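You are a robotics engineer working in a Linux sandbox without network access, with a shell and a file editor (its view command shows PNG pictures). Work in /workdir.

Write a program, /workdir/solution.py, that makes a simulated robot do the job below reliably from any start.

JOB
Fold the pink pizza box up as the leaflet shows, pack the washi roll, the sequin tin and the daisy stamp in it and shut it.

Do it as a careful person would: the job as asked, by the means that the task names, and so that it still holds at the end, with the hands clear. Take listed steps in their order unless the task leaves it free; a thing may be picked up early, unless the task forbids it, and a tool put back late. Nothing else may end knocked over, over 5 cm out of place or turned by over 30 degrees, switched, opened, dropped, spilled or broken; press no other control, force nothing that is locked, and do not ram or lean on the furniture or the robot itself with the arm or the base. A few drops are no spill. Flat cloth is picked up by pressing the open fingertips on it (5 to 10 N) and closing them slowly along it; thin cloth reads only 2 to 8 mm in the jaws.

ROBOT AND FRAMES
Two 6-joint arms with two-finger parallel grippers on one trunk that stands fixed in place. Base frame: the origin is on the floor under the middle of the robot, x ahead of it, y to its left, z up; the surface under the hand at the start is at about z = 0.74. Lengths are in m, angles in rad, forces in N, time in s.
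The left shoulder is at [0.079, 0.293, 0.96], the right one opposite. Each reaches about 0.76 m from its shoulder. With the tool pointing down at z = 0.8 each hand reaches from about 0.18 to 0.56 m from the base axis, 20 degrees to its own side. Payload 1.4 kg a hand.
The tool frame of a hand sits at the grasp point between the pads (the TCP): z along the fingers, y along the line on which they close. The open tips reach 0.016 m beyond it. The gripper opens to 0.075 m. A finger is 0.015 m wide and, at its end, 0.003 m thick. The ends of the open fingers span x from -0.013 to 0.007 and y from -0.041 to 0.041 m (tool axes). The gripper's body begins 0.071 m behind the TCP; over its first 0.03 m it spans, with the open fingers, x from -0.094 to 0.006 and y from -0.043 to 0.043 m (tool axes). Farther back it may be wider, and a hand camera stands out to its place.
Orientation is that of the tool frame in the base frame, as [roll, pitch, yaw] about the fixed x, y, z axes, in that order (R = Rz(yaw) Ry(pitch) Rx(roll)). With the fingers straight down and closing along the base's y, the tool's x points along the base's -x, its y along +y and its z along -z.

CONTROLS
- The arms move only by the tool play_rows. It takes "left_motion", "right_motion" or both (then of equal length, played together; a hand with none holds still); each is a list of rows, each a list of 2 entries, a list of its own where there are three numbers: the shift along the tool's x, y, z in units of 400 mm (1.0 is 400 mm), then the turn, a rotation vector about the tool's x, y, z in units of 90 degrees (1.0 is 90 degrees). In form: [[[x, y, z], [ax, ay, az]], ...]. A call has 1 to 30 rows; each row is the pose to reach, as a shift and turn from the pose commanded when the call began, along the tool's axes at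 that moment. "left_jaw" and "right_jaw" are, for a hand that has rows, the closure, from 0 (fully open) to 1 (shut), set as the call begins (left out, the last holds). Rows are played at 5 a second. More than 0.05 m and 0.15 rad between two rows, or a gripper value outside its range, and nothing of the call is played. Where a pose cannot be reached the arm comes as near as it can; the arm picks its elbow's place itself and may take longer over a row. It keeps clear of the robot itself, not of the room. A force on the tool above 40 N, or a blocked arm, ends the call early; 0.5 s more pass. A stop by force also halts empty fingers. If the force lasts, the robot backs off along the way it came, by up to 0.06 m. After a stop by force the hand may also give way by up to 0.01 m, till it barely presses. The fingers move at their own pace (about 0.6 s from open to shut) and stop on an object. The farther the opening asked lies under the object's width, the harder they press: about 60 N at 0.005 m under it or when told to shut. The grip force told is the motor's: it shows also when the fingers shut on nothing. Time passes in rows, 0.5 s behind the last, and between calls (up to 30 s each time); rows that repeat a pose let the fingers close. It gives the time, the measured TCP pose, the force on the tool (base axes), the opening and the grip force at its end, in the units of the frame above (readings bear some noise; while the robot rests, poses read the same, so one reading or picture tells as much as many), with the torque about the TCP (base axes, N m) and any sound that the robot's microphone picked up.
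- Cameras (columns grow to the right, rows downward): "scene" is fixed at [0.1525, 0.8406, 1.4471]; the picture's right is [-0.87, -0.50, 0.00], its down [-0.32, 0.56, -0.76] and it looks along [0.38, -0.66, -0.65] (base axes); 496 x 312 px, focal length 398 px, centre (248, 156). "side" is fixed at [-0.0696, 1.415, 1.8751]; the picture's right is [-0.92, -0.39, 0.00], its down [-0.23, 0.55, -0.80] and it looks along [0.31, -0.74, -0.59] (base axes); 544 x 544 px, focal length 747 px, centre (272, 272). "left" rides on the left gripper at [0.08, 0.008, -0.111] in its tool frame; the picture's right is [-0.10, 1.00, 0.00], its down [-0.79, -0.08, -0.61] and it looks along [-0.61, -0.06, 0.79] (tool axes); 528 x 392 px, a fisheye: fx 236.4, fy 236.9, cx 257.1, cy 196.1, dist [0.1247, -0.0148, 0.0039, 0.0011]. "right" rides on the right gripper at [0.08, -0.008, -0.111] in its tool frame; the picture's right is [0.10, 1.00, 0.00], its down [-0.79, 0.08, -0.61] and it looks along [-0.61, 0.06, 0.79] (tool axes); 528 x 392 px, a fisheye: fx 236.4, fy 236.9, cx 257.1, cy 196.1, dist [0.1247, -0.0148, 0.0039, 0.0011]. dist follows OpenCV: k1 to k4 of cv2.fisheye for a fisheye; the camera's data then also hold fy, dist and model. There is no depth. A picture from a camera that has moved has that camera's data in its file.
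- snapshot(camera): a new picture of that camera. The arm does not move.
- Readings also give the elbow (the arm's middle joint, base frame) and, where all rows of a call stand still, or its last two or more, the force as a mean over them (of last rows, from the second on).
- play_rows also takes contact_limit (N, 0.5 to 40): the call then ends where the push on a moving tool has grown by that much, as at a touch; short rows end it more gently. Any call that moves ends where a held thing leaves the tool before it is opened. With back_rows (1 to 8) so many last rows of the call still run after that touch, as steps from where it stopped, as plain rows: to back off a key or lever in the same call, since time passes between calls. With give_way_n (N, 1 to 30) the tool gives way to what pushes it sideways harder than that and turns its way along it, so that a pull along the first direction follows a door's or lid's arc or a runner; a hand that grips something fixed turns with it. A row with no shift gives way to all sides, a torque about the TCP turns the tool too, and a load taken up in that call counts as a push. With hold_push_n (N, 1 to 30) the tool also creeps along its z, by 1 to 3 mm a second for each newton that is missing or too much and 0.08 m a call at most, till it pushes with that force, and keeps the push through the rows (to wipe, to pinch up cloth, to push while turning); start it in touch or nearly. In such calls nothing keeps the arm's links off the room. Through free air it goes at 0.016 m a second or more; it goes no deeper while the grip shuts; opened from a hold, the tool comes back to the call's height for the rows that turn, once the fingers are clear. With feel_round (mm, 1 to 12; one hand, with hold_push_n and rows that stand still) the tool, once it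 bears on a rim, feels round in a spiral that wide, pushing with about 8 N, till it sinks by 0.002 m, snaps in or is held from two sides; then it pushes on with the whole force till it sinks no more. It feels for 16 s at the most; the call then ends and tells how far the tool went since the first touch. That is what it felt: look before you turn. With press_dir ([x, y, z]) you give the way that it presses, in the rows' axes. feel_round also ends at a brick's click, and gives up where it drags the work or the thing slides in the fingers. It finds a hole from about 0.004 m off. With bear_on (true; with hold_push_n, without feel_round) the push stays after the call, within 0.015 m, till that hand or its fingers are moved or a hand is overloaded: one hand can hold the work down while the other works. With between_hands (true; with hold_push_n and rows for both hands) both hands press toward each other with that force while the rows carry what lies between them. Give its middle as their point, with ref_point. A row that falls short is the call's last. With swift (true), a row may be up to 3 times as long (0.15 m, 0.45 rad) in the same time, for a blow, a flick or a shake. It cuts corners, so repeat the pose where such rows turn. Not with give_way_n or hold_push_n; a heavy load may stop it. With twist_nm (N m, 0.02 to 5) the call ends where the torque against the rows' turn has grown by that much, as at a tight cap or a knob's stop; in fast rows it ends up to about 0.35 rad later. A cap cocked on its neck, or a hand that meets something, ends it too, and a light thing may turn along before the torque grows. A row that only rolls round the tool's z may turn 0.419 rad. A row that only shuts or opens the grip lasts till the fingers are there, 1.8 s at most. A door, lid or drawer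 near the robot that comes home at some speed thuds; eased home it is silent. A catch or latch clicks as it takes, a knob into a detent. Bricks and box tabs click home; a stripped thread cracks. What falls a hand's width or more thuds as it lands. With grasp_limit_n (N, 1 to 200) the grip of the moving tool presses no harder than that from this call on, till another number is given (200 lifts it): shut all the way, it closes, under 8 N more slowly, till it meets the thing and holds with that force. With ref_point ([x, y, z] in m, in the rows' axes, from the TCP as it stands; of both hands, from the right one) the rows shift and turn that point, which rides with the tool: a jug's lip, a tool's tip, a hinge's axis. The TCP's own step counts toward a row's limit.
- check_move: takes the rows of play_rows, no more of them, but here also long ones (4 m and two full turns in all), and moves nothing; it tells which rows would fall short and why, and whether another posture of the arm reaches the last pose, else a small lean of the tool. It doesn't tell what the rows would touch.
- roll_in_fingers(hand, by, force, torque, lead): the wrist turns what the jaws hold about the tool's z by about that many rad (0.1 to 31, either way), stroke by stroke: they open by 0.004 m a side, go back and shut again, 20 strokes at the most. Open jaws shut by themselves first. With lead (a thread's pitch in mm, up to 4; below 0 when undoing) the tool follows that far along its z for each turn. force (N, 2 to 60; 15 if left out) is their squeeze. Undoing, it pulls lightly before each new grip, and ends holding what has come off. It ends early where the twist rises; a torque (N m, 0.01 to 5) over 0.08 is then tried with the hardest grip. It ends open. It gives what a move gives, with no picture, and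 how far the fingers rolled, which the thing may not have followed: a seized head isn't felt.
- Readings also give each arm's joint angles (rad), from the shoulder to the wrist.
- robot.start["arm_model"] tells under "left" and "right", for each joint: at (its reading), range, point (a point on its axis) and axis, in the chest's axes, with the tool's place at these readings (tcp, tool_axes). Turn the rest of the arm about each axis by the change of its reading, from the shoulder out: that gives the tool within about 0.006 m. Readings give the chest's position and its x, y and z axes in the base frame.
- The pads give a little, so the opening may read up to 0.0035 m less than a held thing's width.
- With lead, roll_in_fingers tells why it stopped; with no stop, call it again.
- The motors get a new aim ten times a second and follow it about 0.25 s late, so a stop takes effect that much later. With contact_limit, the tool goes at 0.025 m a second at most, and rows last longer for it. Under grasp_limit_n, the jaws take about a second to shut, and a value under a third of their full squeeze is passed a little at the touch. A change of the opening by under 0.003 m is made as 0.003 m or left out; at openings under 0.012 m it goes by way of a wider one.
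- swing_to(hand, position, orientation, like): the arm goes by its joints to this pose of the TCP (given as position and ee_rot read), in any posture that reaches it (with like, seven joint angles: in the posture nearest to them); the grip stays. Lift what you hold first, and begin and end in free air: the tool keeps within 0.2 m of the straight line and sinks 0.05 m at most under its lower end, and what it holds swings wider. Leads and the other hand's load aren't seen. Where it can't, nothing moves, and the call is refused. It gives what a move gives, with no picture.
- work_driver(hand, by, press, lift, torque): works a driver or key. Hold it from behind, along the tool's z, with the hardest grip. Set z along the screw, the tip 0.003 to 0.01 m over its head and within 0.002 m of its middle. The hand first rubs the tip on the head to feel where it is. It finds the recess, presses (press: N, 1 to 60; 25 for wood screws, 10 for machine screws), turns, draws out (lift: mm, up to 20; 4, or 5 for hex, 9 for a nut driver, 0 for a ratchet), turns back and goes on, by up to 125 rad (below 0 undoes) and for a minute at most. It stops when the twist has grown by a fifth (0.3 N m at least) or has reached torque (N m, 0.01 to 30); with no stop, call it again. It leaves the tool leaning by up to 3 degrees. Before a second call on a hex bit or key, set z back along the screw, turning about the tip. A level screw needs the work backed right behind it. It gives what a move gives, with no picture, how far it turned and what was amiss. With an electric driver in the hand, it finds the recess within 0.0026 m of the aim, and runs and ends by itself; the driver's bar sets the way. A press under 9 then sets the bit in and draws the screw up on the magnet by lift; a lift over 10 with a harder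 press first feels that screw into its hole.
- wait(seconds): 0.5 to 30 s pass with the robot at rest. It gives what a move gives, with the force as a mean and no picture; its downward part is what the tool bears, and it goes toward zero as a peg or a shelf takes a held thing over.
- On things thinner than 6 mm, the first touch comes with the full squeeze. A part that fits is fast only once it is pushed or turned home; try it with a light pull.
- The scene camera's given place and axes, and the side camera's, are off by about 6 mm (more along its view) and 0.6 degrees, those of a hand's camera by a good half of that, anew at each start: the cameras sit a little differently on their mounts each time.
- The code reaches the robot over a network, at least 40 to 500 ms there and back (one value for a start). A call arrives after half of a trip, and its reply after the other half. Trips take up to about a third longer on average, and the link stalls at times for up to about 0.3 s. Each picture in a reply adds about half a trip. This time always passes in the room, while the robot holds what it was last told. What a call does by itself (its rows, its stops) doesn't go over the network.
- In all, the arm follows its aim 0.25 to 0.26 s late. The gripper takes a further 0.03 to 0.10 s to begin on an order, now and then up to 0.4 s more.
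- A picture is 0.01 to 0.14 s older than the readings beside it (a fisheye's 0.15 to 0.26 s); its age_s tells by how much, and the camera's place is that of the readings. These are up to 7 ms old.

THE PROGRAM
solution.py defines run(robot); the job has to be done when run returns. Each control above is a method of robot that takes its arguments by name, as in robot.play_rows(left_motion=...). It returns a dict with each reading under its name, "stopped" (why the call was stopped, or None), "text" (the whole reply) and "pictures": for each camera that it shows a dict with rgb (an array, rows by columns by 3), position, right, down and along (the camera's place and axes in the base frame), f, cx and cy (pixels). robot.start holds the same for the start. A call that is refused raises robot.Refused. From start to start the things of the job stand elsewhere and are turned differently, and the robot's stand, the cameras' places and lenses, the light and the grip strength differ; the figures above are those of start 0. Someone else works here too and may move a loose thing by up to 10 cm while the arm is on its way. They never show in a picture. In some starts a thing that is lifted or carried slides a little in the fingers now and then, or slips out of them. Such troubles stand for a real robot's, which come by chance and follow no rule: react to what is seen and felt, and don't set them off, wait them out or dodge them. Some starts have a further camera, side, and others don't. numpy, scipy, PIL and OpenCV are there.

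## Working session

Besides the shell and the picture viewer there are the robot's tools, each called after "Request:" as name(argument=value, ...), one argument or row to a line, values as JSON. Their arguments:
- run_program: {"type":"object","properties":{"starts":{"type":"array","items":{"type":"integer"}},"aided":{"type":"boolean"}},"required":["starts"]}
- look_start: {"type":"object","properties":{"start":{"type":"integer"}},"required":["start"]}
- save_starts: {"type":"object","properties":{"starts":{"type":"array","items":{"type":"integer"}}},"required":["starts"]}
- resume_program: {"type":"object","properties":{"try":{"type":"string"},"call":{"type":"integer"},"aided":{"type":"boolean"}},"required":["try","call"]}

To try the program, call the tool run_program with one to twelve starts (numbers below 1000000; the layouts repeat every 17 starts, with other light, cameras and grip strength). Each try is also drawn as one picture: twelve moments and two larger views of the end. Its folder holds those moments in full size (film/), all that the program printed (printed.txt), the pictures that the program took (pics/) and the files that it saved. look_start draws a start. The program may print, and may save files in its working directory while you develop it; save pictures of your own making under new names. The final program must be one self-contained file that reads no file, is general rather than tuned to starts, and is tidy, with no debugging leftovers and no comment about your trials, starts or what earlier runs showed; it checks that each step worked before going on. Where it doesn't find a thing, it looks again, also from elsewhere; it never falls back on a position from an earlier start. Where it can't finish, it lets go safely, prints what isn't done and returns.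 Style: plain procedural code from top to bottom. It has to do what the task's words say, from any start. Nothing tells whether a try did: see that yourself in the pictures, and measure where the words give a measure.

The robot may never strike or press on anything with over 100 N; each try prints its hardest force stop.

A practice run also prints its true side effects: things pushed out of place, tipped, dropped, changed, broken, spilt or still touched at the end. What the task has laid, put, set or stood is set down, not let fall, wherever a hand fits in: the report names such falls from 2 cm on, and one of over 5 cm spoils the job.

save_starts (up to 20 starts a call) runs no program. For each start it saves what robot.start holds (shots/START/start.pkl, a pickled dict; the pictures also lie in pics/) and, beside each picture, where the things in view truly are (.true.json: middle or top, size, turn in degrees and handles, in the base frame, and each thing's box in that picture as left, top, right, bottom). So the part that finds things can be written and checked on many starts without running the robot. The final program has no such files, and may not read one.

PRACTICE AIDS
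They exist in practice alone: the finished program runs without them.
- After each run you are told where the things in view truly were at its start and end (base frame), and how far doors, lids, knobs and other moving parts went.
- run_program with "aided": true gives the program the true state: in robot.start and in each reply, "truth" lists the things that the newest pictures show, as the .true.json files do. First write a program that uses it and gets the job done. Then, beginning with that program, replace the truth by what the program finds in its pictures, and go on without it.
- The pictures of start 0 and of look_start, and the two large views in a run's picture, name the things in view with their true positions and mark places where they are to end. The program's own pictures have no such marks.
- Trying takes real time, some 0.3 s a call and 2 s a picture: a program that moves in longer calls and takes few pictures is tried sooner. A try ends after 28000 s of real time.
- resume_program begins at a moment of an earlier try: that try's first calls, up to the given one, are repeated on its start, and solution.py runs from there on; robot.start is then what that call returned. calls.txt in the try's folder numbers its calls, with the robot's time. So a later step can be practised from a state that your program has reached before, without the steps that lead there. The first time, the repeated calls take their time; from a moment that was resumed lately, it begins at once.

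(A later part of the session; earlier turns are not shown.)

```bash
cd /workdir && cat src/70_fold.py
```

```text
# ---------------------------------------------------------------- working on panels

JAW_SPAN = 0.075
SET_SHARE = 0.59


def jaw_for(gap):
    return 1 - gap / JAW_SPAN


def states(a, b, step=4 * DEG):
    """The box's states on the way from a (left out) to b."""
    change = np.abs(b - a)
    count = int(max(change[HINGE_SLOTS].max() / step, (change[SLOT["box"]] / (0.01, 0.01, 0.06)).max())) + 1
    return np.linspace(a, b, count + 1)[1:]


def grip_on(panel, at, pointing, side, depth=0.0):
    """A hand's pose on a panel, in the flat blank's frame (mm); side tells which way round the hand is."""
    z = unit([*pointing, 0])
    axes = np.array([np.cross(side * Z, z), side * Z, z]).T
    return SimpleNamespace(panel=panel, pose=pose(np.array([*at, depth]) * MM, axes))


def gripping(x, grip):
    return placed_panels(x)[grip.panel] @ grip.pose


def backed(tip, distance):
    return tip @ pose((0, 0, -distance))


def bend(rig, grips, angles, place=None, push=None):
    """With hands that pinch its panels, take the box to new crease angles and perhaps to another place."""
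    way = states(rig.x, bent(rig, angles, place))
    pushes = None if push is None else {hand: push for hand in grips}
    follow(rig, {hand: [gripping(x, grip) for x in way] for hand, grip in grips.items()}, pushes, rest=2)
    rig.x[SLOT["box"]], rig.x[HINGE_SLOTS] = way[-1][SLOT["box"]], way[-1][HINGE_SLOTS]


def set_jaw(rig, hand, gap, rows=5, force=200):
    follow(rig, {hand: [rig.aim[hand]]}, jaws={hand: jaw_for(gap)}, rest=rows, grasp_limit_n=force)


def shut_on_card(rig, hand):
    set_jaw(rig, hand, 0)
    if rig.reply[hand + "_finger_gap"] < 0.0008:
        raise Trouble("the card wasn't between the fingers")


def pinch(rig, hand, grip, height=0.09):
    """Come down on a panel's edge and shut the fingers on it."""
    tip = gripping(rig.x, grip)
    travel(rig, height, jaws={hand: jaw_for(0.04)}, **{hand: backed(tip, 0.04)})
    go(rig, hand, tip, step=0.006)
    shut_on_card(rig, hand)


def let_go(rig, hand, back=0.04):
    bear(rig, **{hand: NO_PUSH})
    set_jaw(rig, hand, 0.03, 3)
    go(rig, hand, reachable(hand, backed(rig.aim[hand], back)), step=0.01)


def hold_down(rig, hand, spot, force, lean=0):
    """Press shut fingers on a spot (mm, in the box's frame), the wrist leaning toward the box's back."""
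    tip = pressing_pose(hand, on_box(rig, *spot, 2.8))
    tip[:3, :3] = turn(box_pose(rig.x)[:3, 0], -lean * DEG) @ tip[:3, :3]
    travel(rig, jaws={hand: 1}, **{hand: shifted(tip, 0.015 * Z)})
    go(rig, hand, tip, step=0.004)
    bear(rig, **{hand: -force * Z})


def lift_off(rig, hand, height=0.09):
    bear(rig, **{hand: NO_PUSH})
    go(rig, hand, raised(hand, rig.aim[hand], height), step=0.012)


def shovel(hand, at, inward, lean, gap=0.0):
    """The hand leaning back from a level direction, with its lower fingertip at a place."""
    pointing = inward * np.sin(lean * DEG) - Z * np.cos(lean * DEG)
    upward = inward * np.cos(lean * DEG) + Z * np.sin(lean * DEG)
    return hand_pose(hand, at + upward * gap / 2, pointing, upward)


def felt(rig, hand, point, height):
    """Learn from a touch that a point of the hand is at a known height."""
    arm = read_joints(rig, hand), rig.heading[hand], rig.push[hand]
    slots = np.concatenate([SLOT[hand, name] for name in ARM_ERRORS])
    expected, matrix = slopes(lambda x: apply(true_tip(x, hand, *arm), point)[2:], rig.x, slots)
    loosen(rig, (hand, "drift"), [0, 0, 0.003, 0, 0, 0])
    rig.x, rig.cov = kalman(rig.x, rig.cov, matrix, height - expected, np.array([0.0005 ** -2]))


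def get_under(rig, hand, edge, inward):
    """Raise a flat edge by friction with one corner of a fingertip, and swing the other corner under it.

    The other hand, which holds the box down, braces it against the push."""
    gap, other = 0.03, "left" if hand == "right" else "right"
    held = rig.push[other]
    plain = shovel(hand, edge, inward, 20, gap)[:3, :3]
    along = np.cross(Z, inward)
    corner = np.array([-0.006, -np.sign(plain[:, 1] @ inward) * gap / 2, 0])
    side = np.sign(plain[:, 0] @ along)

    def placed(ahead, up, roll, yaw, lean=0):
        rot = turn(along, -lean * DEG) @ turn(Z, side * yaw * DEG) @ turn(inward, -side * roll * DEG) @ plain
        return pose(edge + (ahead * inward + up * Z) * MM - rot @ corner, rot)

    travel(rig, jaws={hand: jaw_for(gap)}, **{hand: placed(-14, 14, 0, 15)})
    go(rig, hand, placed(-12, 0, 0, 15), step=0.005, push=-4 * Z, rest=2)
    felt(rig, hand, corner, TABLE + 0.001)
    bear(rig, **{other: held - 4 * inward})
    go(rig, hand, placed(0, 0, 0, 15), step=0.003, push=4 * inward - 3 * Z)
    marks = np.array([[0, 0, 0, 0, 15, 0, 4, -3], [3, 0, 0, 0, 15, 0, 7.5, -2], [12, 0, 15, 20, 15, 0, 7.5, 0],
                      [20, 0, 15, 20, -20, 0, 7.5, 0], [27, 5, 15, 20, -20, 30, 3, 0], [29, 10, 15, 20, -20, 30, 2, 0]])
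    rows = np.array([np.interp(np.arange(1, 30), marks[:, 0], column) for column in marks.T[1:]]).T
    follow(rig, {hand: [placed(*row[:5]) for row in rows]}, {hand: rows[:, 5:] @ [inward, Z]})
    bear(rig, **{other: held})


def outer_face(x, panel, spot):
    """The place of a spot (mm, in the flat blank's frame) on a panel's outer face, and the way into that face."""
    frame = placed_panels(x)[panel]
    return apply(frame, (spot[0] * MM, spot[1] * MM, -BOARD / 2)), frame[:3, 2]


def sweep(rig, hand, panel, spots, angles, inward, leans, force, gap=0.035):
    """Push a panel round with the lower fingertip on its outer face, from a first spot and lean to a last."""
    way = states(rig.x, bent(rig, angles))
    path, pushes = [], []
    for k, (x, spot, lean) in enumerate(zip(way, np.linspace(spots[0], spots[-1], len(way)), np.linspace(*leans, len(way)))):
        at, normal = outer_face(x, panel, spot)
        path.append(shovel(hand, at, inward, lean, gap))
        pushes.append(rig.push[hand] + (force * normal - rig.push[hand]) * min((k + 1) / 3, 1))
    follow(rig, {hand: path}, {hand: pushes}, {hand: jaw_for(gap)})
    rig.x[HINGE_SLOTS] = way[-1][HINGE_SLOTS]


def reach_of(rig, hand, grip, hinge, angle):
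    """How far toward an angle a hand can turn a panel in one grip."""
    reached = crease(rig, hinge)
    for x in states(rig.x, bent(rig, {hinge: angle})):
        if joint_room(hand, gripping(x, grip)) < 0.05:
            break
        reached = float(x[SLOT[hinge][0]]) / DEG
    return reached


def side_grip(hand, side, marks, slant=0):
    """A hand's grip on the middle of a side, the way round that suits some states of the box best."""
    sign = -1 if "left" in side else 1
    grips = [grip_on(side, (sign * 108, 0), (-sign, np.tan(slant * DEG)), way) for way in (1, -1)]
    return max(grips, key=lambda grip: min(joint_room(hand, gripping(x, grip)) for x in marks))


def take_by_side(rig, *places):
    """Pinch the left side and slide the box by it through some places."""
    grip = side_grip("left", "left side", [rig.x] + [bent(rig, {}, place) for place in places])
    pinch(rig, "left", grip)
    lifted = SimpleNamespace(panel=grip.panel, pose=backed(grip.pose, 0.002))
    for place in places:
        bend(rig, {"left": lifted}, {}, place)
```

```bash
cd /workdir && cat src/75_goods.py src/80_steps.py src/90_run.py; cat dev/full.py dev/build.py
```

```text
# ---------------------------------------------------------------- the goods
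# A thing's place is (x, y, yaw). Its colour weighs the logarithms of red, green and blue.

FOOT = TABLE + 0.0035
COMPASS = np.array([(np.cos(a), np.sin(a), 0) for a in np.arange(32) * np.pi / 16])


def round_thing(width, height, colour, slot):
    return SimpleNamespace(outline=COMPASS * width / 2, normals=COMPASS, height=height, colour=colour, slot=slot, round=True)


def block(length, width, height, colour, slot):
    normals = np.repeat(COMPASS[::8], 8, 0)
    outline = (normals + np.cross(Z, normals) * np.tile(np.linspace(-0.9, 0.9, 8), 4)[:, None]) * (length / 2, width / 2, 0)
    return SimpleNamespace(outline=outline, normals=normals, height=height, colour=colour, slot=slot, round=False)


GOODS = {"washi roll": round_thing(0.044, 0.016, (-1, 1, 0), (0, 36)),
         "sequin tin": round_thing(0.046, 0.017, (0, -1, 1), (-28, -12)),
         "daisy stamp": block(0.048, 0.032, 0.018, (0, 1, -1), (32, -12))}


def seen_at(rig, shot, image, places):
    """What an image made from a picture holds at places in the room (nan out of view)."""
    seen = apply(inverse(camera_pose(rig.x, shot)), places)
    return np.where(seen[..., 2] > 0.02, sample(image, project(shot.picture, seen)), np.nan)


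def spot_thing(rig, shot, name):
    """Search a picture for a thing's top: a ring of its colour or, for the stamp, a lone patch of wood or a print on it.

    Gives the best match's score and spot."""
    thing = GOODS[name]
    grid = np.mgrid[0.1:0.74:0.002, -0.48:0.38:0.002, :1].transpose(1, 2, 3, 0)[:, :, 0] + Z * (FOOT + 0.75 * thing.height)
    colour, bright = (gaussian_filter(seen_at(rig, shot, image, grid), 0.8) for image in (np.log(shot.rgb) @ thing.colour, shot.bright))

    def ring(image, radius):
        shifts = np.round(COMPASS[::4, :2] * radius / 0.002).astype(int)
        return np.array([np.roll(image, shift, (0, 1))[20:-20, 20:-20] for shift in shifts])

    around, lit = ring(colour, 0.038), ring(bright, 0.016).mean(0) > 3.3
    if thing.round:
        inside = np.sort([*ring(colour, 0.016), *ring(colour, 0.019)], 0)
        score = lit * np.minimum(inside[4], inside.mean(0) - np.median(around, 0))
    else:
        def print_on(image):
            border = ring(image, 0.014)
            return np.mean([ring(image, 0.003), ring(image, 0.007)], (0, 1)) - (border[:4] + border[4:]).max(0) / 2

        wood = ring(colour, 0.012)
        even = (np.ptp(wood, 0) < 0.15) & (wood.min(0) > 0.2) & (ring(bright, 0.007).min(0) > np.nanmedian(bright) - 0.9)
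        printed = even * np.maximum(np.minimum(2.5 * print_on(colour), 1.5 * print_on(-bright)), 0)
        beyond = np.sort(np.where(ring(bright, 0.038) > 3.6, around, 1), 0)[6]
        score = printed + lit * np.clip(np.minimum(wood.mean(0) - beyond, 2 * wood.mean(0) - 0.3), 0, None)
    spots, score = grid[20:-20, 20:-20, :2], np.nan_to_num(score)
    best = np.unravel_index(score.argmax(), score.shape)
    return score[best], spots[best]


def fit_thing(rig, shot, thing, near):
    """The place near a spot at which the thing's outline lies on the sharpest change from its colour, and that change."""
    logs = gaussian_filter(np.log(shot.rgb), (0.7, 0.7, 0))
    colour, camera = logs @ thing.colour, camera_pose(rig.x, shot)[:3, 3]
    place = np.array([*near, 0.0])
    for reach, swing, band in ((0.014, 90 * DEG, 0.0035), (0.004, 12 * DEG, 0.002), (0.0012, 3 * DEG, 0.0015)):
        shifts = np.mgrid[-1:1:9j, -1:1:9j, :1].reshape(3, -1).T * reach + (*place[:2], FOOT)
        best = -np.inf
        for yaw in [0] if thing.round else place[2] + np.linspace(-swing, swing, 19):
            outline, normals = thing.outline @ turn(Z, yaw).T, thing.normals @ turn(Z, yaw).T
            far_side = ((camera - shifts.mean(0) - outline) * normals).sum(1) < 0
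            rim = shifts[:, None] + outline + np.outer(far_side, Z) * thing.height
            change = [seen_at(rig, shot, image, rim - band * normals) - seen_at(rig, shot, image, rim + band * normals)
                      for image in (colour, logs.mean(-1))]
            steps = np.nan_to_num(np.clip(change[0], -0.2, 1.5) + 0.2 * np.minimum(np.abs(change[1]), 0.4))
            k = steps.mean(1).argmax()
            if steps[k].mean() > best:
                best, found, sharpness = steps[k].mean(), np.array([*shifts[k, :2], yaw]), np.percentile(steps[k], 30)
        place = found
    return place, sharpness


def see_things(rig, cameras, names):
    """Note the places of things that show in new pictures, each from its best view. Gives their names."""
    shots, seen = [take(rig, camera) for camera in cameras], []
    for name in names:
        sightings = []
        for shot in shots:
            score, near = spot_thing(rig, shot, name)
            guesses = [(near, -1)] if score > 0.2 else []
            if name in rig.things and (not guesses or np.linalg.norm(near - rig.things[name][:2]) > 0.012):
                guesses.append((rig.things[name][:2], 0.06))
            for guess, least in guesses:
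                place, sharpness = fit_thing(rig, shot, GOODS[name], guess)
                if sharpness > least:
                    sightings.append(((sharpness + 0.02) / (0.1 + np.linalg.norm(guess - camera_pose(rig.x, shot)[:2, 3])), place))
        if sightings:
            rig.things[name] = max(sightings, key=lambda sighting: sighting[0])[1]
            seen.append(name)
    return seen


def look_for(rig, name):
    """Look for a thing with the left camera over the box and the right one at several places over the table."""
    for at in (0.33, -0.16, 0.96), (0.44, -0.28, 0.92), (0.42, -0.02, 0.92), (0.3, -0.33, 0.94), (0.33, 0.06, 0.89):
        travel(rig, 0.12, {"left": 0, "right": 0}, left=easy_pose("left", (0.31, 0.37, 1.0), 0), right=easy_pose("right", at, 8))
        if name in see_things(rig, HANDS, GOODS):
            return
    raise Trouble(f"the {name} is nowhere to be seen")


def top_outline(name, place):
    return GOODS[name].outline @ turn(Z, place[2]).T + (place[0], place[1], FOOT + GOODS[name].height)


def room_in_box(rig, name, place):
    """How far a thing at a place keeps from where the wings and the flap come down, and from the back."""
    x, y, _ = apply(inverse(box_pose(rig.x)), top_outline(name, place)).T
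    return min(0.069 - np.abs(x).max(), y.min() + 0.047, 0.065 - y.max())


def slanted(place, heading, tilt):
    """The fingertips on the ground at a place, tilted toward a heading, with the jaws' line level."""
    return pose((place[0], place[1], FOOT + 0.0035), turn(Z, heading) @ turn(Y, -tilt * DEG) @ DOWN)


def ease_of(tip, gap, obstacles):
    """A mark for a pose of the right hand: its room among obstacles, and a little for its joints' room."""
    joints = min(joint_room("right", shifted(tip, rise * Z)) for rise in (0, 0.08))
    if joints < 0.15 or (apply(tip, HAND_BALLS[:, :3])[:, 0] - HAND_BALLS[:, 3]).min() < 0.17:
        return -1
    return min(hand_gap(tip, obstacles, gap), 0.008) + 0.004 * min(joints, 0.4)


def obstacles_for(rig, name):
    edges = edge_places(rig.x, EDGE_POINT, EDGE_PANEL)
    others = [top_outline(other, place) for other, place in rig.things.items() if other != name]
    return np.vstack([edges[edges[:, 2] > TABLE + 0.012], *others])


def choose_grasp(rig, name):
    """The best way to take a thing from outside: the hand's pose and tilt, the thing's width and its turn in the hand."""
    thing, place, obstacles = GOODS[name], rig.things[name], obstacles_for(rig, name)
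    outward = np.arctan2(*(place[:2] - arm_base("right")[:2])[::-1])
    grasps = []
    for heading in outward + np.arange(-8, 9) * 15 * DEG if thing.round else place[2] + np.arange(4) * 90 * DEG:
        width = 2 * (thing.outline @ turn(Z, heading - place[2])[:, 1]).max()
        for tilt in (22, 28, 33, 38):
            tip = slanted(place, heading, tilt)
            mark = ease_of(tip, width + 0.016, obstacles) + 0.002 * np.cos(heading - outward) - 0.0003 * abs(tilt - 29) - 0.2 * width
            grasps.append(SimpleNamespace(mark=mark, tip=tip, tilt=tilt, width=width, turned=place[2] - heading))
    best = max(grasps, key=lambda grasp: grasp.mark)
    if best.mark < -0.015:
        raise Trouble(f"the hand can't get at the {name}")
    return best


def choose_slot(rig, name, grasp):
    """The hand's pose for setting a held thing down in the box, as near its slot as there is room."""
    thing, obstacles, yaw = GOODS[name], obstacles_for(rig, name), rig.x[SLOT["box"]][2]
    others = [top_outline(other, place) for other, place in rig.things.items() if other != name] + [np.zeros((1, 3))]
    spots = sorted(np.mgrid[-48:49:4, -32:45:4].reshape(2, -1).T, key=lambda spot: np.linalg.norm(spot - thing.slot))
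    best = (-0.03, None)
    for spot in spots:
        detour = 0.4 * np.linalg.norm(spot - thing.slot) * MM
        for heading in yaw + np.arange(-15, 121, 15) * DEG if 0.017 - detour > best[0] else ():
            place = np.array([*on_box(rig, *spot, 0)[:2], heading + grasp.turned])
            beyond = np.vstack(others)[:, None] - top_outline(name, place)
            apart = (beyond * (thing.normals @ turn(Z, place[2]).T)).sum(2).max(1).min()
            room, tip = min(apart, room_in_box(rig, name, place), 0.007), slanted(place, heading, grasp.tilt)
            if room > 0.002:
                best = max(best, (room + ease_of(tip, grasp.width + 0.008, obstacles) - detour, tip), key=lambda pair: pair[0])
    if best[1] is None:
        raise Trouble(f"there is no room for the {name} in the box")
    return best[1]


def touch_down(rig, tip):
    go(rig, "right", shifted(tip, 0.012 * Z), step=0.008)
    go(rig, "right", tip, step=0.003, rest=2)


def pick_up(rig, name):
    """Hover over a thing till a last look finds it under the hand, and take it."""
    grasp = choose_grasp(rig, name)
    for _ in range(5):
        travel(rig, 0.085, {"right": 0}, right=shifted(grasp.tip, 0.05 * Z))
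        if not see_things(rig, ["right"], [name]):
            look_for(rig, name)
        before, grasp = grasp, choose_grasp(rig, name)
        if len(between(before.tip, grasp.tip, 0.02, 0.3)) == 1:
            break
    else:
        raise Trouble(f"the {name} doesn't show under the hand")
    choose_slot(rig, name, grasp)
    go(rig, "right", shifted(grasp.tip, 0.05 * Z), shifted(grasp.tip, 0.035 * Z), jaw=jaw_for(grasp.width + 0.016))
    touch_down(rig, grasp.tip)
    set_jaw(rig, "right", 0, 8, 15)
    if abs(rig.reply["right_finger_gap"] - grasp.width + 0.001) > 0.005:
        raise Trouble(f"the {name} wasn't squarely between the fingers")
    return grasp


def set_down(rig, name, grasp, tip):
    travel(rig, 0.085, right=shifted(tip, 0.07 * Z))
    touch_down(rig, tip)
    set_jaw(rig, "right", grasp.width + 0.008, 4)
    rig.things[name] = np.array([*tip[:2, 3], np.arctan2(tip[1, 2], tip[0, 2]) + grasp.turned])
    go(rig, "right", shifted(tip, 0.08 * Z), step=0.008)
# ---------------------------------------------------------------- the leaflet's steps
# Each step is one attempt, and tells whether it worked. Folded card springs back, so each crease
# is bent past its place and held there. The places (x, y, yaw) are where the hands can do a step.

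SIDES_PLACE = (0.35, 0.21, -90)
FRONT_EARS_WAY = [(0.35, 0.3, -100), (0.41, 0.375, -154)]
BACK_EARS_WAY = [(0.35, 0.34, -120), (0.35, 0.33, -60), (0.37, 0.33, -10)]
ROLL_PLACE = (0.34, 0.175, 3)
BACK_WALL_PLACE = (0.465, 0.172, 31)
PACK_PLACE = (0.345, 0.15, 12)
LID_PLACE = (0.42, 0.17, 8)
PALM_GAP = 0.064
FRONT_CORNER = ["front wall", "wall top", "inner wall", "left side", "right side", "left front ear", "right front ear"]
FRONT_GRIP = grip_on("front wall", (0, -97), (np.sin(28 * DEG), np.cos(28 * DEG)), 1, 3.3)


def look_down(rig, *creases, moved=0.004):
    look_from(rig, 0.1, creases, moved, left=(0.33, 0.36, 0.87), right=(0.33, 0.03, 0.87))


def lies_at(rig, place, within=0.012):
    return np.linalg.norm(way_to(rig, place) * (1, 1, 0.15)) < within


def carry(rig, way):
    """Slide the box by its left side along a way of places, unless it already lies at the last."""
    if not lies_at(rig, way[-1]):
        nearest = np.argmin([abs(way_to(rig, place)[2]) for place in way])
        take_by_side(rig, *way[nearest:])
        let_go(rig, "left")
        look_down(rig, moved=0.005)


def raise_side(rig, side, angle, slant=0):
    """With the same side's hand, get under a flat side, pinch it and take it to an angle."""
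    hand, sign = side.split()[0], (-1 if "left" in side else 1)
    grip = side_grip(hand, side, [bent(rig, {side: 35}), bent(rig, {side: angle})], slant)
    get_under(rig, hand, on_box(rig, sign * 124.8, 0, 0), -sign * box_pose(rig.x)[:3, 0])
    rig.x = bent(rig, {side: 35})
    go(rig, hand, gripping(rig.x, grip), swing=0.05, step=0.004, push=NO_PUSH)
    return grip


def set_side(rig, side, grip):
    """With the left hand pinching a side, bend it far in, let it come back upright and see that it stays."""
    bend(rig, {"left": grip}, {side: 143}, push=-3 * Z)
    pause(rig, 10)
    bend(rig, {"left": grip}, {side: 84})
    let_go(rig, "left")
    look_down(rig, side, moved=0.01)
    return 74 < crease(rig, side) < 100


def fold_left_side(rig):
    slide_to(rig, SIDES_PLACE)
    if crease(rig, "left side") < 30:
        hold_down(rig, "right", (95, 0), 22)
        grip = raise_side(rig, "left side", 143)
        lift_off(rig, "right")
        travel(rig, right=parked("right"))
        shut_on_card(rig, "left")
    else:
        grip = side_grip("left", "left side", [rig.x, bent(rig, {"left side": 143})])
        pinch(rig, "left", grip)
    return set_side(rig, "left side", grip)


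def fold_right_side(rig):
    if crease(rig, "right side") < 35:
        take_by_side(rig, SIDES_PLACE)
        travel(rig, jaws={"right": 0}, right=easy_pose("right", on_box(rig, 130, 0, 90), 30))
        bear(rig, left=-22 * Z)
        look(rig, "right", moved=0.005)
        grip = raise_side(rig, "right side", 85, 12)
        let_go(rig, "left")
        travel(rig, left=parked("left"))
        shut_on_card(rig, "right")
        bend(rig, {"right": grip}, {"right side": reach_of(rig, "right", grip, "right side", 100)}, push=-3 * Z)
        pause(rig, 6)
        bend(rig, {"right": grip}, {"right side": crease(rig, "right side") * SET_SHARE})
        let_go(rig, "right")
        look_down(rig, "right side", moved=0.01)
    travel(rig, right=parked("right"))
    grip = side_grip("left", "right side", [rig.x, bent(rig, {"right side": 143})], 22)
    pinch(rig, "left", grip)
    return set_side(rig, "right side", grip)


def fold_ear(rig, ear, way, held):
    carry(rig, way)
    across, along = (-1 if "left" in ear else 1), (-1 if "front" in ear else 1)
    grip = grip_on(ear, (across * 109, along * 103), (-across, 0), -1)
    hold_down(rig, "right", held, 4)
    angle = reach_of(rig, "left", grip, ear, 148)
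    pinch(rig, "left", grip)
    bend(rig, {"left": grip}, {ear: angle})
< truncated lines 305-380 >
...op till the tabs are home."""
    on_top = hand_pose("left", on_box(rig, 0, -64.5, 51), -Z, box_pose(rig.x)[:3, 0])
    travel(rig, right=parked("right"))
    travel(rig, 0.1, {"left": 0}, left=shifted(on_top, 0.012 * Z))
    go(rig, "left", on_top, step=0.003)
    bear(rig, left=-8 * Z)
    for push in (16, 20, 24):
        bear(rig, left=-push * Z)
        pause(rig, 5)
        if "click" in rig.heard:
            break
    lift_off(rig, "left", 0.1)


def roll_inner_wall(rig):
    cameras = {"left": (0.36, 0.34, 0.89), "right": (0.33, -0.08, 0.89)}
    if not lies_at(rig, ROLL_PLACE, 0.025):
        travel(rig, 0.14, right=easy_pose("right", (0.33, -0.1, 0.89)))
        take_by_side(rig, ROLL_PLACE)
        let_go(rig, "left")
        look_from(rig, moved=0.005, **cameras)
    if crease(rig, "front wall") < 80:
        roll_over(rig)
        look_from(rig, creases=["front wall"], moved=0.01, **cameras)
    if crease(rig, "front wall") > 80:
        press_home(rig)
        look_from(rig, creases=["front wall"], **cameras)
    return crease(rig, "front wall") > 80


def hold_front(rig):
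    """Have the right hand pinch the front wall, if it doesn't already."""
    if rig.jaw["right"] < 1 or not 0.005 < rig.reply["right_finger_gap"] < 0.012:
        pinch(rig, "right", FRONT_GRIP, 0.14)


def raise_back_wall(rig):
    front = {"right": FRONT_GRIP}
    hold_front(rig)
    bend(rig, front, {}, BACK_WALL_PLACE)
    look_from(rig, 0.1, left=(0.33, 0.4, 0.9))
    inward = -box_pose(rig.x)[:3, 1]
    bend(rig, front, {"floor": 6})
    travel(rig, 0.1, jaws={"left": jaw_for(0.05)}, left=shovel("left", on_box(rig, -20, 300, 9), inward, 50, 0.05))
    go(rig, "left", shovel("left", on_box(rig, -20, 268, 9), inward, 50, 0.05), step=0.006)
    bend(rig, front, {"floor": 0})
    rig.x = bent(rig, {"back wall": 3})
    sweep(rig, "left", "flap", [(-20, 270)], {"back wall": 45}, inward, (50, 45), 1, 0.05)
    sweep(rig, "left", "flap", [(-20, 270)], {"back wall": 92}, inward, (45, 45), 1, 0.025)
    pause(rig, 6)
    sweep(rig, "left", "flap", [(-20, 270)], {"back wall": 45}, inward, (45, 35), 0, 0.025)
    go(rig, "left", backed(rig.aim["left"], 0.03), step=0.01)
    loosen(rig, "lid", 3 * DEG)
    look_from(rig, 0.2, ["back wall"], left=(0.3, 0.36, 0.96))
    return crease(rig, "back wall") > 25


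def look_at_lid(rig, *creases):
    travel(rig, 0.25, {"left": 0}, left=easy_pose("left", (0.36, 0.38, 1.0)))
    loosen(rig, "floor", 0.01)
    loosen(rig, "lid", 2 * DEG)
    look(rig, "left", "right", creases=["back wall", *creases])


def fold_on_lid(rig, grip, first, last, angle, least):
    """Fold a wing or the flap in. The right hand sets the box's place and pitch so that the left can follow."""
    grips = {"left": grip, "right": FRONT_GRIP}
    travel(rig, 0.25, {"left": 0}, left=easy_pose("left", (0.36, 0.38, 1.0)))
    hold_front(rig)
    bend(rig, {"right": FRONT_GRIP}, {"floor": first["floor"]}, first["place"])
    look_at_lid(rig)
    pinch(rig, "left", grip, 0.2)
    bend(rig, grips, {"floor": last["floor"], "back wall": last["back wall"], grip.panel: angle}, last["place"])
    pause(rig, 7)
    if grip.panel == "flap":
        bend(rig, grips, {"back wall": 42, "floor": 0, "flap": angle * SET_SHARE}, (0.43, 0.18, 8))
    else:
        bend(rig, grips, {"back wall": 42, grip.panel: angle * SET_SHARE})
    let_go(rig, "left")
    look_at_lid(rig, grip.panel)
    return crease(rig, grip.panel) > least


def fold_left_wing(rig):
    grip = grip_on("left wing", (-102, 212), (np.sin(33 * DEG), -np.cos(33 * DEG)), 1)
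    return fold_on_lid(rig, grip, {"place": (0.479, 0.19, 32), "floor": 35},
                       {"place": (0.459, 0.19, 32), "floor": 9, "back wall": 34}, 152, 78)


def fold_right_wing(rig):
    grip = grip_on("right wing", (102, 212), (-np.sin(35 * DEG), -np.cos(35 * DEG)), -1)
    return fold_on_lid(rig, grip, {"place": (0.402, 0.178, 61), "floor": 0},
                       {"place": (0.402, 0.178, 61), "floor": 0, "back wall": 54}, 152, 78)


def fold_flap(rig):
    grip = grip_on("flap", (0, 270), (np.sin(37 * DEG), -np.cos(37 * DEG)), -1)
    return fold_on_lid(rig, grip, {"place": (0.45, 0.21, 10), "floor": 10},
                       {"place": (0.45, 0.21, 10), "floor": 15, "back wall": 15}, 112, 45)


def set_box_down(rig, place):
    """Slide the box to a place by its front wall and let go of it."""
    hold_front(rig)
    bend(rig, {"right": FRONT_GRIP}, {"floor": 0}, place)
    let_go(rig, "right")
    forget(rig, "floor", 0.1 * DEG, 0)
    travel(rig, 0.14, {"right": 0}, right=easy_pose("right", (0.36, 0.0, 0.9)))
    look(rig, "left", "right", creases=["back wall"])


def pack(rig, name):
    if not lies_at(rig, PACK_PLACE, 0.025):
        set_box_down(rig, PACK_PLACE)
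    look_for(rig, name)
    if room_in_box(rig, name, rig.things[name]) < -0.003:
        grasp = pick_up(rig, name)
        try:
            travel(rig, right=shifted(choose_slot(rig, name, grasp), 0.083 * Z))
            look(rig, "left", "right", moved=0.002)
            set_down(rig, name, grasp, choose_slot(rig, name, grasp))
        except Trouble as trouble:
            if rig.jaw["right"] == 1 and not isinstance(trouble, Slip):
                set_down(rig, name, grasp, grasp.tip)
            raise
        look_for(rig, name)
    return room_in_box(rig, name, rig.things[name]) > -0.003


def palm(x):
    """The left hand, open, with its far fingertip on the lid and, once the lid is flat enough, its near one by the hinge."""
    at, normal = outer_face(x, "lid", (0, 190))
    lean = np.arctan2(-normal @ box_pose(x)[:3, 1], -normal[2]) / DEG
    return shovel("left", at, -box_pose(x)[:3, 1], min(lean, 50), -PALM_GAP)


def swing_lid_over(rig):
    """The right hand holds the front wall down while the left brings the lid over the box."""
    backward = box_pose(rig.x)[:3, 1]
    wall_top = shovel("right", on_box(rig, 0, -62, 51), backward, 48)
    travel(rig, jaws={"right": 1}, right=shifted(wall_top, 0.011 * Z))
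    go(rig, "right", wall_top, step=0.003)
    bear(rig, right=-6 * Z)
    bear(rig, right=3 * backward - 12 * Z)
    rig.x = bent(rig, {"back wall": crease(rig, "back wall") - 8})
    behind = shovel("left", outer_face(rig.x, "lid", (0, 226))[0], -backward, 53)
    travel(rig, 0.2, {"left": 1}, left=shifted(behind, 0.05 * backward))
    go(rig, "left", behind, step=0.008)
    sweep(rig, "left", "lid", [(0, 226), (0, 190)], {"back wall": 90}, -backward, (53, 50), 0.8, 0)
    go(rig, "left", palm(rig.x), jaw=jaw_for(PALM_GAP), rest=2)
    way = states(rig.x, bent(rig, {"lid": 60}))
    pushes = [force * outer_face(x, "lid", (0, 190))[1] for x, force in zip(way, np.linspace(1, 3, len(way)))]
    follow(rig, {"left": [palm(x) for x in way]}, {"left": pushes})
    rig.x = way[-1]
    bear(rig, left=-backward - 3.5 * Z)
    bear(rig, right=-5 * Z)
    bear(rig, right=NO_PUSH)
    go(rig, "right", *(shovel("right", on_box(rig, 0, y, z), backward, 48) for y, z in ((-75, 58), (-115, 80))), step=0.012)


def tuck_flap(rig):
    """The right fingertip folds the flap under and leads it past the front wall while the left hand lowers the lid."""
    backward, rest = box_pose(rig.x)[:3, 1], crease(rig, "flap")

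    def touching(x, along):
        at, normal = outer_face(x, "flap", (0, 245.8 + along))
        return shovel("right", at, backward, 42), normal

    first = touching(rig.x, 26)[0]
    go(rig, "right", shifted(first, 0.025 * Z - 0.035 * backward), shifted(first, 0.018 * Z), step=0.012)
    go(rig, "right", first, step=0.004)
    # The lid's and the flap's angle, the fingertip's distance from the flap's crease, its push and the left's push down.
    marks = np.array([(60, rest, 26, 0.5, 3.5), (60, 88, 26, 2.1, 4.5), (60, 104, 28, 2.8, 6), (72, 106, 32, 2.6, 7), (80, 100, 17, 2.6, 7)])
    rows = np.vstack([np.linspace(a, b, 7)[1:] for a, b in zip(marks, marks[1:])])
    paths, pushes = {"left": [], "right": []}, {"left": [], "right": []}
    for lid, flap, along, force, down in rows:
        x = bent(rig, {"lid": lid, "flap": flap})
        tip, normal = touching(x, along)
        paths["left"].append(palm(x))
        paths["right"].append(tip)
        pushes["right"].append(force * normal)
        pushes["left"].append(-backward * max(force * normal @ backward, 1) - down * Z)
    follow(rig, paths, pushes, rest=0)
    rig.x = bent(rig, {"lid": 80, "flap": 95})
    away = shovel("right", on_box(rig, 0, -100, 75), backward, 42)
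    follow(rig, {"right": between(rig.aim["right"], away, 0.008), "left": [rig.aim["left"]]}, {"right": NO_PUSH, "left": -2 * backward - 7 * Z})


def shut_lid(rig):
    if crease(rig, "lid") < 30:
        set_box_down(rig, LID_PLACE)
    if crease(rig, "lid") < 84:
        rig.shapes = [dict.fromkeys(["back wall", "lid", "flap", "left wing", "right wing"], 90)]
        rig.shapes += [{"back wall": wall, "lid": lid, "flap": 60} for wall in (35, 50, 65, 80) for lid in (0, 35, 53, 70)]
        swing_lid_over(rig)
        tuck_flap(rig)
        way = states(rig.x, bent(rig, {"lid": 89.5, "flap": 90}), 2 * DEG)
        follow(rig, {"left": [palm(x) for x in way]})
        pause(rig, 10)
        travel(rig, jaws={"right": 0}, right=easy_pose("right", (0.33, -0.03, 0.87)))
        lift_off(rig, "left", 0.2)
        pause(rig, 5)
        look_from(rig, 0.2, ["lid"], left=(0.33, 0.36, 0.87), right=(0.33, -0.03, 0.87))
    return crease(rig, "lid") > 84
# ---------------------------------------------------------------- the job

TRIES = 4
STEPS = [
    ("find the box", find_box),
    ("learn how the arms sit", learn_arms),
    ("fold the left side up", fold_left_side),
    ("fold the right side up", fold_right_side),
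    ("fold the left front ear in", lambda rig: fold_ear(rig, "left front ear", FRONT_EARS_WAY, (30, 180))),
    ("fold the right front ear in", lambda rig: fold_ear(rig, "right front ear", FRONT_EARS_WAY, (15, 185))),
    ("fold the left back ear in", lambda rig: fold_ear(rig, "left back ear", BACK_EARS_WAY, (45, -140))),
    ("fold the right back ear in", lambda rig: fold_ear(rig, "right back ear", BACK_EARS_WAY, (-45, -140))),
    ("fold the front wall up", raise_front_wall),
    ("roll the inner wall over", roll_inner_wall),
    ("fold the back wall up", raise_back_wall),
    ("fold the left wing in", fold_left_wing),
    ("fold the right wing in", fold_right_wing),
    ("fold the flap in", fold_flap),
    ("pack the washi roll", lambda rig: pack(rig, "washi roll")),
    ("pack the sequin tin", lambda rig: pack(rig, "sequin tin")),
    ("pack the daisy stamp", lambda rig: pack(rig, "daisy stamp")),
    ("shut the lid", shut_lid)]


def withdraw(rig):
    """Stop pushing, let go and raise both hands."""
    for hand in HANDS:
        with suppress(Trouble, rig.robot.Refused):
            rig.aim[hand] = reachable(hand, tip_pose(rig, hand))
            rig.push[hand] = NO_PUSH
            set_jaw(rig, hand, np.clip(rig.reply[hand + "_finger_gap"] + 0.012, 0.03, JAW_SPAN), 3)
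        with suppress(Trouble, rig.robot.Refused):
            clear = reachable(hand, backed(rig.aim[hand], 0.04))
            go(rig, hand, clear, step=0.01)
    for hand, side in HANDS.items():
        with suppress(Trouble, rig.robot.Refused):
            go(rig, hand, reachable(hand, shifted(rig.aim[hand], (0, side * 0.03, 0.03))), step=0.05)
        with suppress(Trouble, rig.robot.Refused):
            travel(rig, 0.2, **{hand: parked(hand)})
            reorder(rig, hand)


def do_step(rig, what, step):
    """Try a step a few times, letting go and finding the box anew after a mishap."""
    lost = False
    for _ in range(TRIES):
        try:
            if lost:
                find_box(rig, [hinge for hinge in HINGES if hinge in what])
            lost = False
            if step(rig):
                return True
            print(f"Tried to {what}, but it didn't hold.")
        except (Trouble, rig.robot.Refused) as trouble:
            print(f"Tried to {what}, but {trouble}.")
            withdraw(rig)
            lost = True
    return False


def run(robot):
    rig = new_rig(robot)
    for number, (what, step) in enumerate(STEPS):
        if not do_step(rig, what, step):
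            withdraw(rig)
            print("Not done: " + "; ".join(what for what, _ in STEPS[number:]) + ".")
            return
import sys,pickle,glob,inspect,io,contextlib,traceback
import lib
from harness import *
import harness
class Spy2(Spy):
    def __getattr__(s,name):
        def f(**kw):
            s.n+=1
            fr=sys._getframe(1);st=[]
            while fr:
                if '/src/' in fr.f_code.co_filename: st.append((fr.f_code.co_name,fr.f_lineno))
                fr=fr.f_back
            e=dict(n=s.n,name=name,kw=kw,stack=st[::-1],rig=packrig(s.rig) if s.rig else None,r={})
            s.log.append(e)
            try: r=getattr(s.r,name)(**kw)
            except s.Refused as x:
                e['refused']=str(x);raise
            if 'truth' in r: s.truth=r['truth']
            s.t=r.get('time',s.t)
            odd=[k+': '+str(r[k])[:150] for k in r if not k.startswith(('left_','right_','chest','left joints','right joints')) and k not in ('time','text','pictures','truth','taken') and r[k] is not None]
            if odd: print('   [%d]'%s.n,odd)
            e['r']={k:v for k,v in r.items() if k!='text'}
            return r
        return f
harness.Spy=Spy2
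_fit=lib.fit_box;_all=lib.fit_all;SH=[];CUR=[]
def fit_box(rig,shot):
    r=_fit(rig,shot);CUR.append(shot.camera[0]+'%02d'%min(99,r*100));return r
def fit_all(rig,shots,creases):
    r=_all(rig,shots,creases);SH.append(''.join(CUR)+('' if r else '!'));CUR.clear();return r
lib.fit_box=fit_box;lib.fit_all=fit_all
def dev_run(robot,resume=None,stop=None,tries=None):
    if tries: lib.TRIES=tries
    open('src.py','w').write('\n\n'.join(open(f).read() for f in sorted(glob.glob('/workdir/src/*.py'))))
    out=open('trace.txt','w')
    rig=None
    with contextlib.redirect_stdout(out):
        rig=begin(robot,resume and (resume[0],'%02d'%resume[1]))
        res='all steps done'
        try:
            for k,(what,step) in enumerate(lib.STEPS):
                if resume and k<=resume[1]: continue
                ok=lib.do_step(rig,what,step)
                tell(rig,f'#{k} {what}:');print('      fits',' '.join(SH));SH.clear()
                d=packrig(rig);d['n']=rig.robot.n;pickle.dump(d,open('mark_%02d.pkl'%k,'wb'))
                if not ok:
                    res='FAILED '+what;lib.withdraw(rig);break
                if stop is not None and k>=stop: break
        except Exception:
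            res='CRASH '+traceback.format_exc()[-600:];print(res)
        finally: finish(rig)
    out.close()
    print(res,'| retries:',sum(l.startswith('Tried') for l in open('trace.txt')))
import glob
parts=[open(f).read().strip('\n') for f in sorted(glob.glob('/workdir/src/*.py'))]
open('/workdir/solution.py','w').write('\n\n\n'.join(parts)+'\n')
```

```bash
cd /workdir && sed -n 88,175p src/80_steps.py
```

```text
def fold_ear(rig, ear, way, held):
    carry(rig, way)
    across, along = (-1 if "left" in ear else 1), (-1 if "front" in ear else 1)
    grip = grip_on(ear, (across * 109, along * 103), (-across, 0), -1)
    hold_down(rig, "right", held, 4)
    angle = reach_of(rig, "left", grip, ear, 148)
    pinch(rig, "left", grip)
    bend(rig, {"left": grip}, {ear: angle})
    pause(rig, 8)
    bend(rig, {"left": grip}, {ear: angle * SET_SHARE})
    let_go(rig, "left")
    lift_off(rig, "right")
    look_down(rig, ear)
    return 72 < crease(rig, ear) < 105


def raise_front_wall(rig):
    carry(rig, BACK_EARS_WAY)
    inward = box_pose(rig.x)[:3, 1]
    hold_down(rig, "left", (0, 20), 20, 10)
    if crease(rig, "front wall") < 12:
        get_under(rig, "right", on_box(rig, 0, -169.3, 0), inward)
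        rig.x = bent(rig, {"front wall": 8})
    else:
        travel(rig, jaws={"right": jaw_for(0.03)}, right=shovel("right", on_box(rig, 0, -185, 12), inward, 50, 0.03))
    go(rig, "right", shovel("right", on_box(rig, 0, -155, 12), inward, 50, 0.03), step=0.004, swing=0.06, push=NO_PUSH)
    for angle, leans, force in ((40, (50, 50), 2.2), (70, (50, 45), 2.2), (92, (45, 45), 3)):
        sweep(rig, "right", "inner wall", [(0, -152)], {"front wall": angle}, inward, leans, force)
    pause(rig, 8)
    sweep(rig, "right", "inner wall", [(0, -152)], {"front wall": 48}, inward, (45, 50), 0)
    go(rig, "right", shifted(rig.aim["right"], -0.04 * inward))
    lift_off(rig, "left", 0.12)
    rig.x = bent(rig, {"front wall": 52})
    look_from(rig, creases=["front wall"], left=(0.33, 0.42, 0.89), right=(0.33, 0.0, 0.89))
    return crease(rig, "front wall") > 35


def eased(hand, tip):
    """The pose tipped about the line of the jaws, to the side that spares the joints."""
    return max([tip @ pose(rot=turn(Y, side * 20 * DEG)) for side in (1, -1)], key=lambda m: joint_room(hand, m))


def roll_over(rig):
    """With the right hand, push the inner wall over into the box, squeeze it to the front wall and press it down."""
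    inward, gap = box_pose(rig.x)[:3, 1], 0.046
    hold_down(rig, "left", (0, 105), 15, 10)

    def rolling(wall, rolled, lean):
        top = min(0.65 * rolled, 95)
        x = bent(rig, {"front wall": wall, "wall top": top, "inner wall": rolled - top})
        return eased("right", shovel("right", outer_face(x, "inner wall", (0, -160))[0], inward, lean, -gap - 0.002))

    # The front wall's angle, how far the inner wall is rolled, the hand's lean, its push inward and down.
    marks = [(50, 0, 35, 0, 0), (90, 0, 30, 0.5, 0), (90, 30, 25, 3.2, 2.8), (90, 60, 20, 2, 5),
             (90, 80, 12, -1.5, 6), (90, 100, 6, -3.5, 5.5), (90, 135, 0, -4, 4)]
    rolled = crease(rig, "wall top") + crease(rig, "inner wall")
    if rolled > 25:
        marks = [(crease(rig, "front wall"), rolled, 25, 0, 0), (90, rolled, 15, 2, 2)] + [mark for mark in marks if mark[1] > rolled]
    rig.shapes = [dict.fromkeys(FRONT_CORNER, 90), {"front wall": 48, "wall top": 56, "inner wall": 35},
                  {"front wall": 50, "wall top": 0, "inner wall": 0}]
    travel(rig, 0.1, jaws={"right": jaw_for(gap)}, right=shifted(rolling(*marks[0][:3]), -0.03 * inward))
    go(rig, "right", rolling(*marks[0][:3]), step=0.008)
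    for a, b in zip(marks, marks[1:]):
        rows = np.linspace(a, b, 9)[1:]
        follow(rig, {"right": [rolling(*row[:3]) for row in rows]}, {"right": rows[:, 3:] @ [inward, -Z]})
    astride = eased("right", hand_pose("right", on_box(rig, 0, -55.6, 28), -Z, inward))
    go(rig, "right", astride, jaw=jaw_for(0.032), step=0.004, push=NO_PUSH, rest=2)
    lift_off(rig, "left")
    travel(rig, left=easy_pose("left", (0.36, 0.34, 0.89)))
    rig.heard = ""
    set_jaw(rig, "right", 0, 20)
    doubled = 0.005 < rig.reply["right_finger_gap"] < 0.012
    set_jaw(rig, "right", 0, 3, 12)
    for push in (14, 17, 20, 23):
        if doubled and "click" not in rig.heard and tip_pose(rig, "right")[2, 3] > TABLE + 0.016:
            bear(rig, right=-push * Z)
    bear(rig, right=NO_PUSH)
    set_jaw(rig, "right", 0.04)
    lift_off(rig, "right", 0.1)
    rig.x[SLOT["box"][:2]] += 0.012 * inward[:2]


def press_home(rig):
    """With both open fingertips of the left hand, press on the wall's top till the tabs are home."""
    on_top = hand_pose("left", on_box(rig, 0, -64.5, 51), -Z, box_pose(rig.x)[:3, 0])
    travel(rig, right=parked("right"))
    travel(rig, 0.1, {"left": 0}, left=shifted(on_top, 0.012 * Z))
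```

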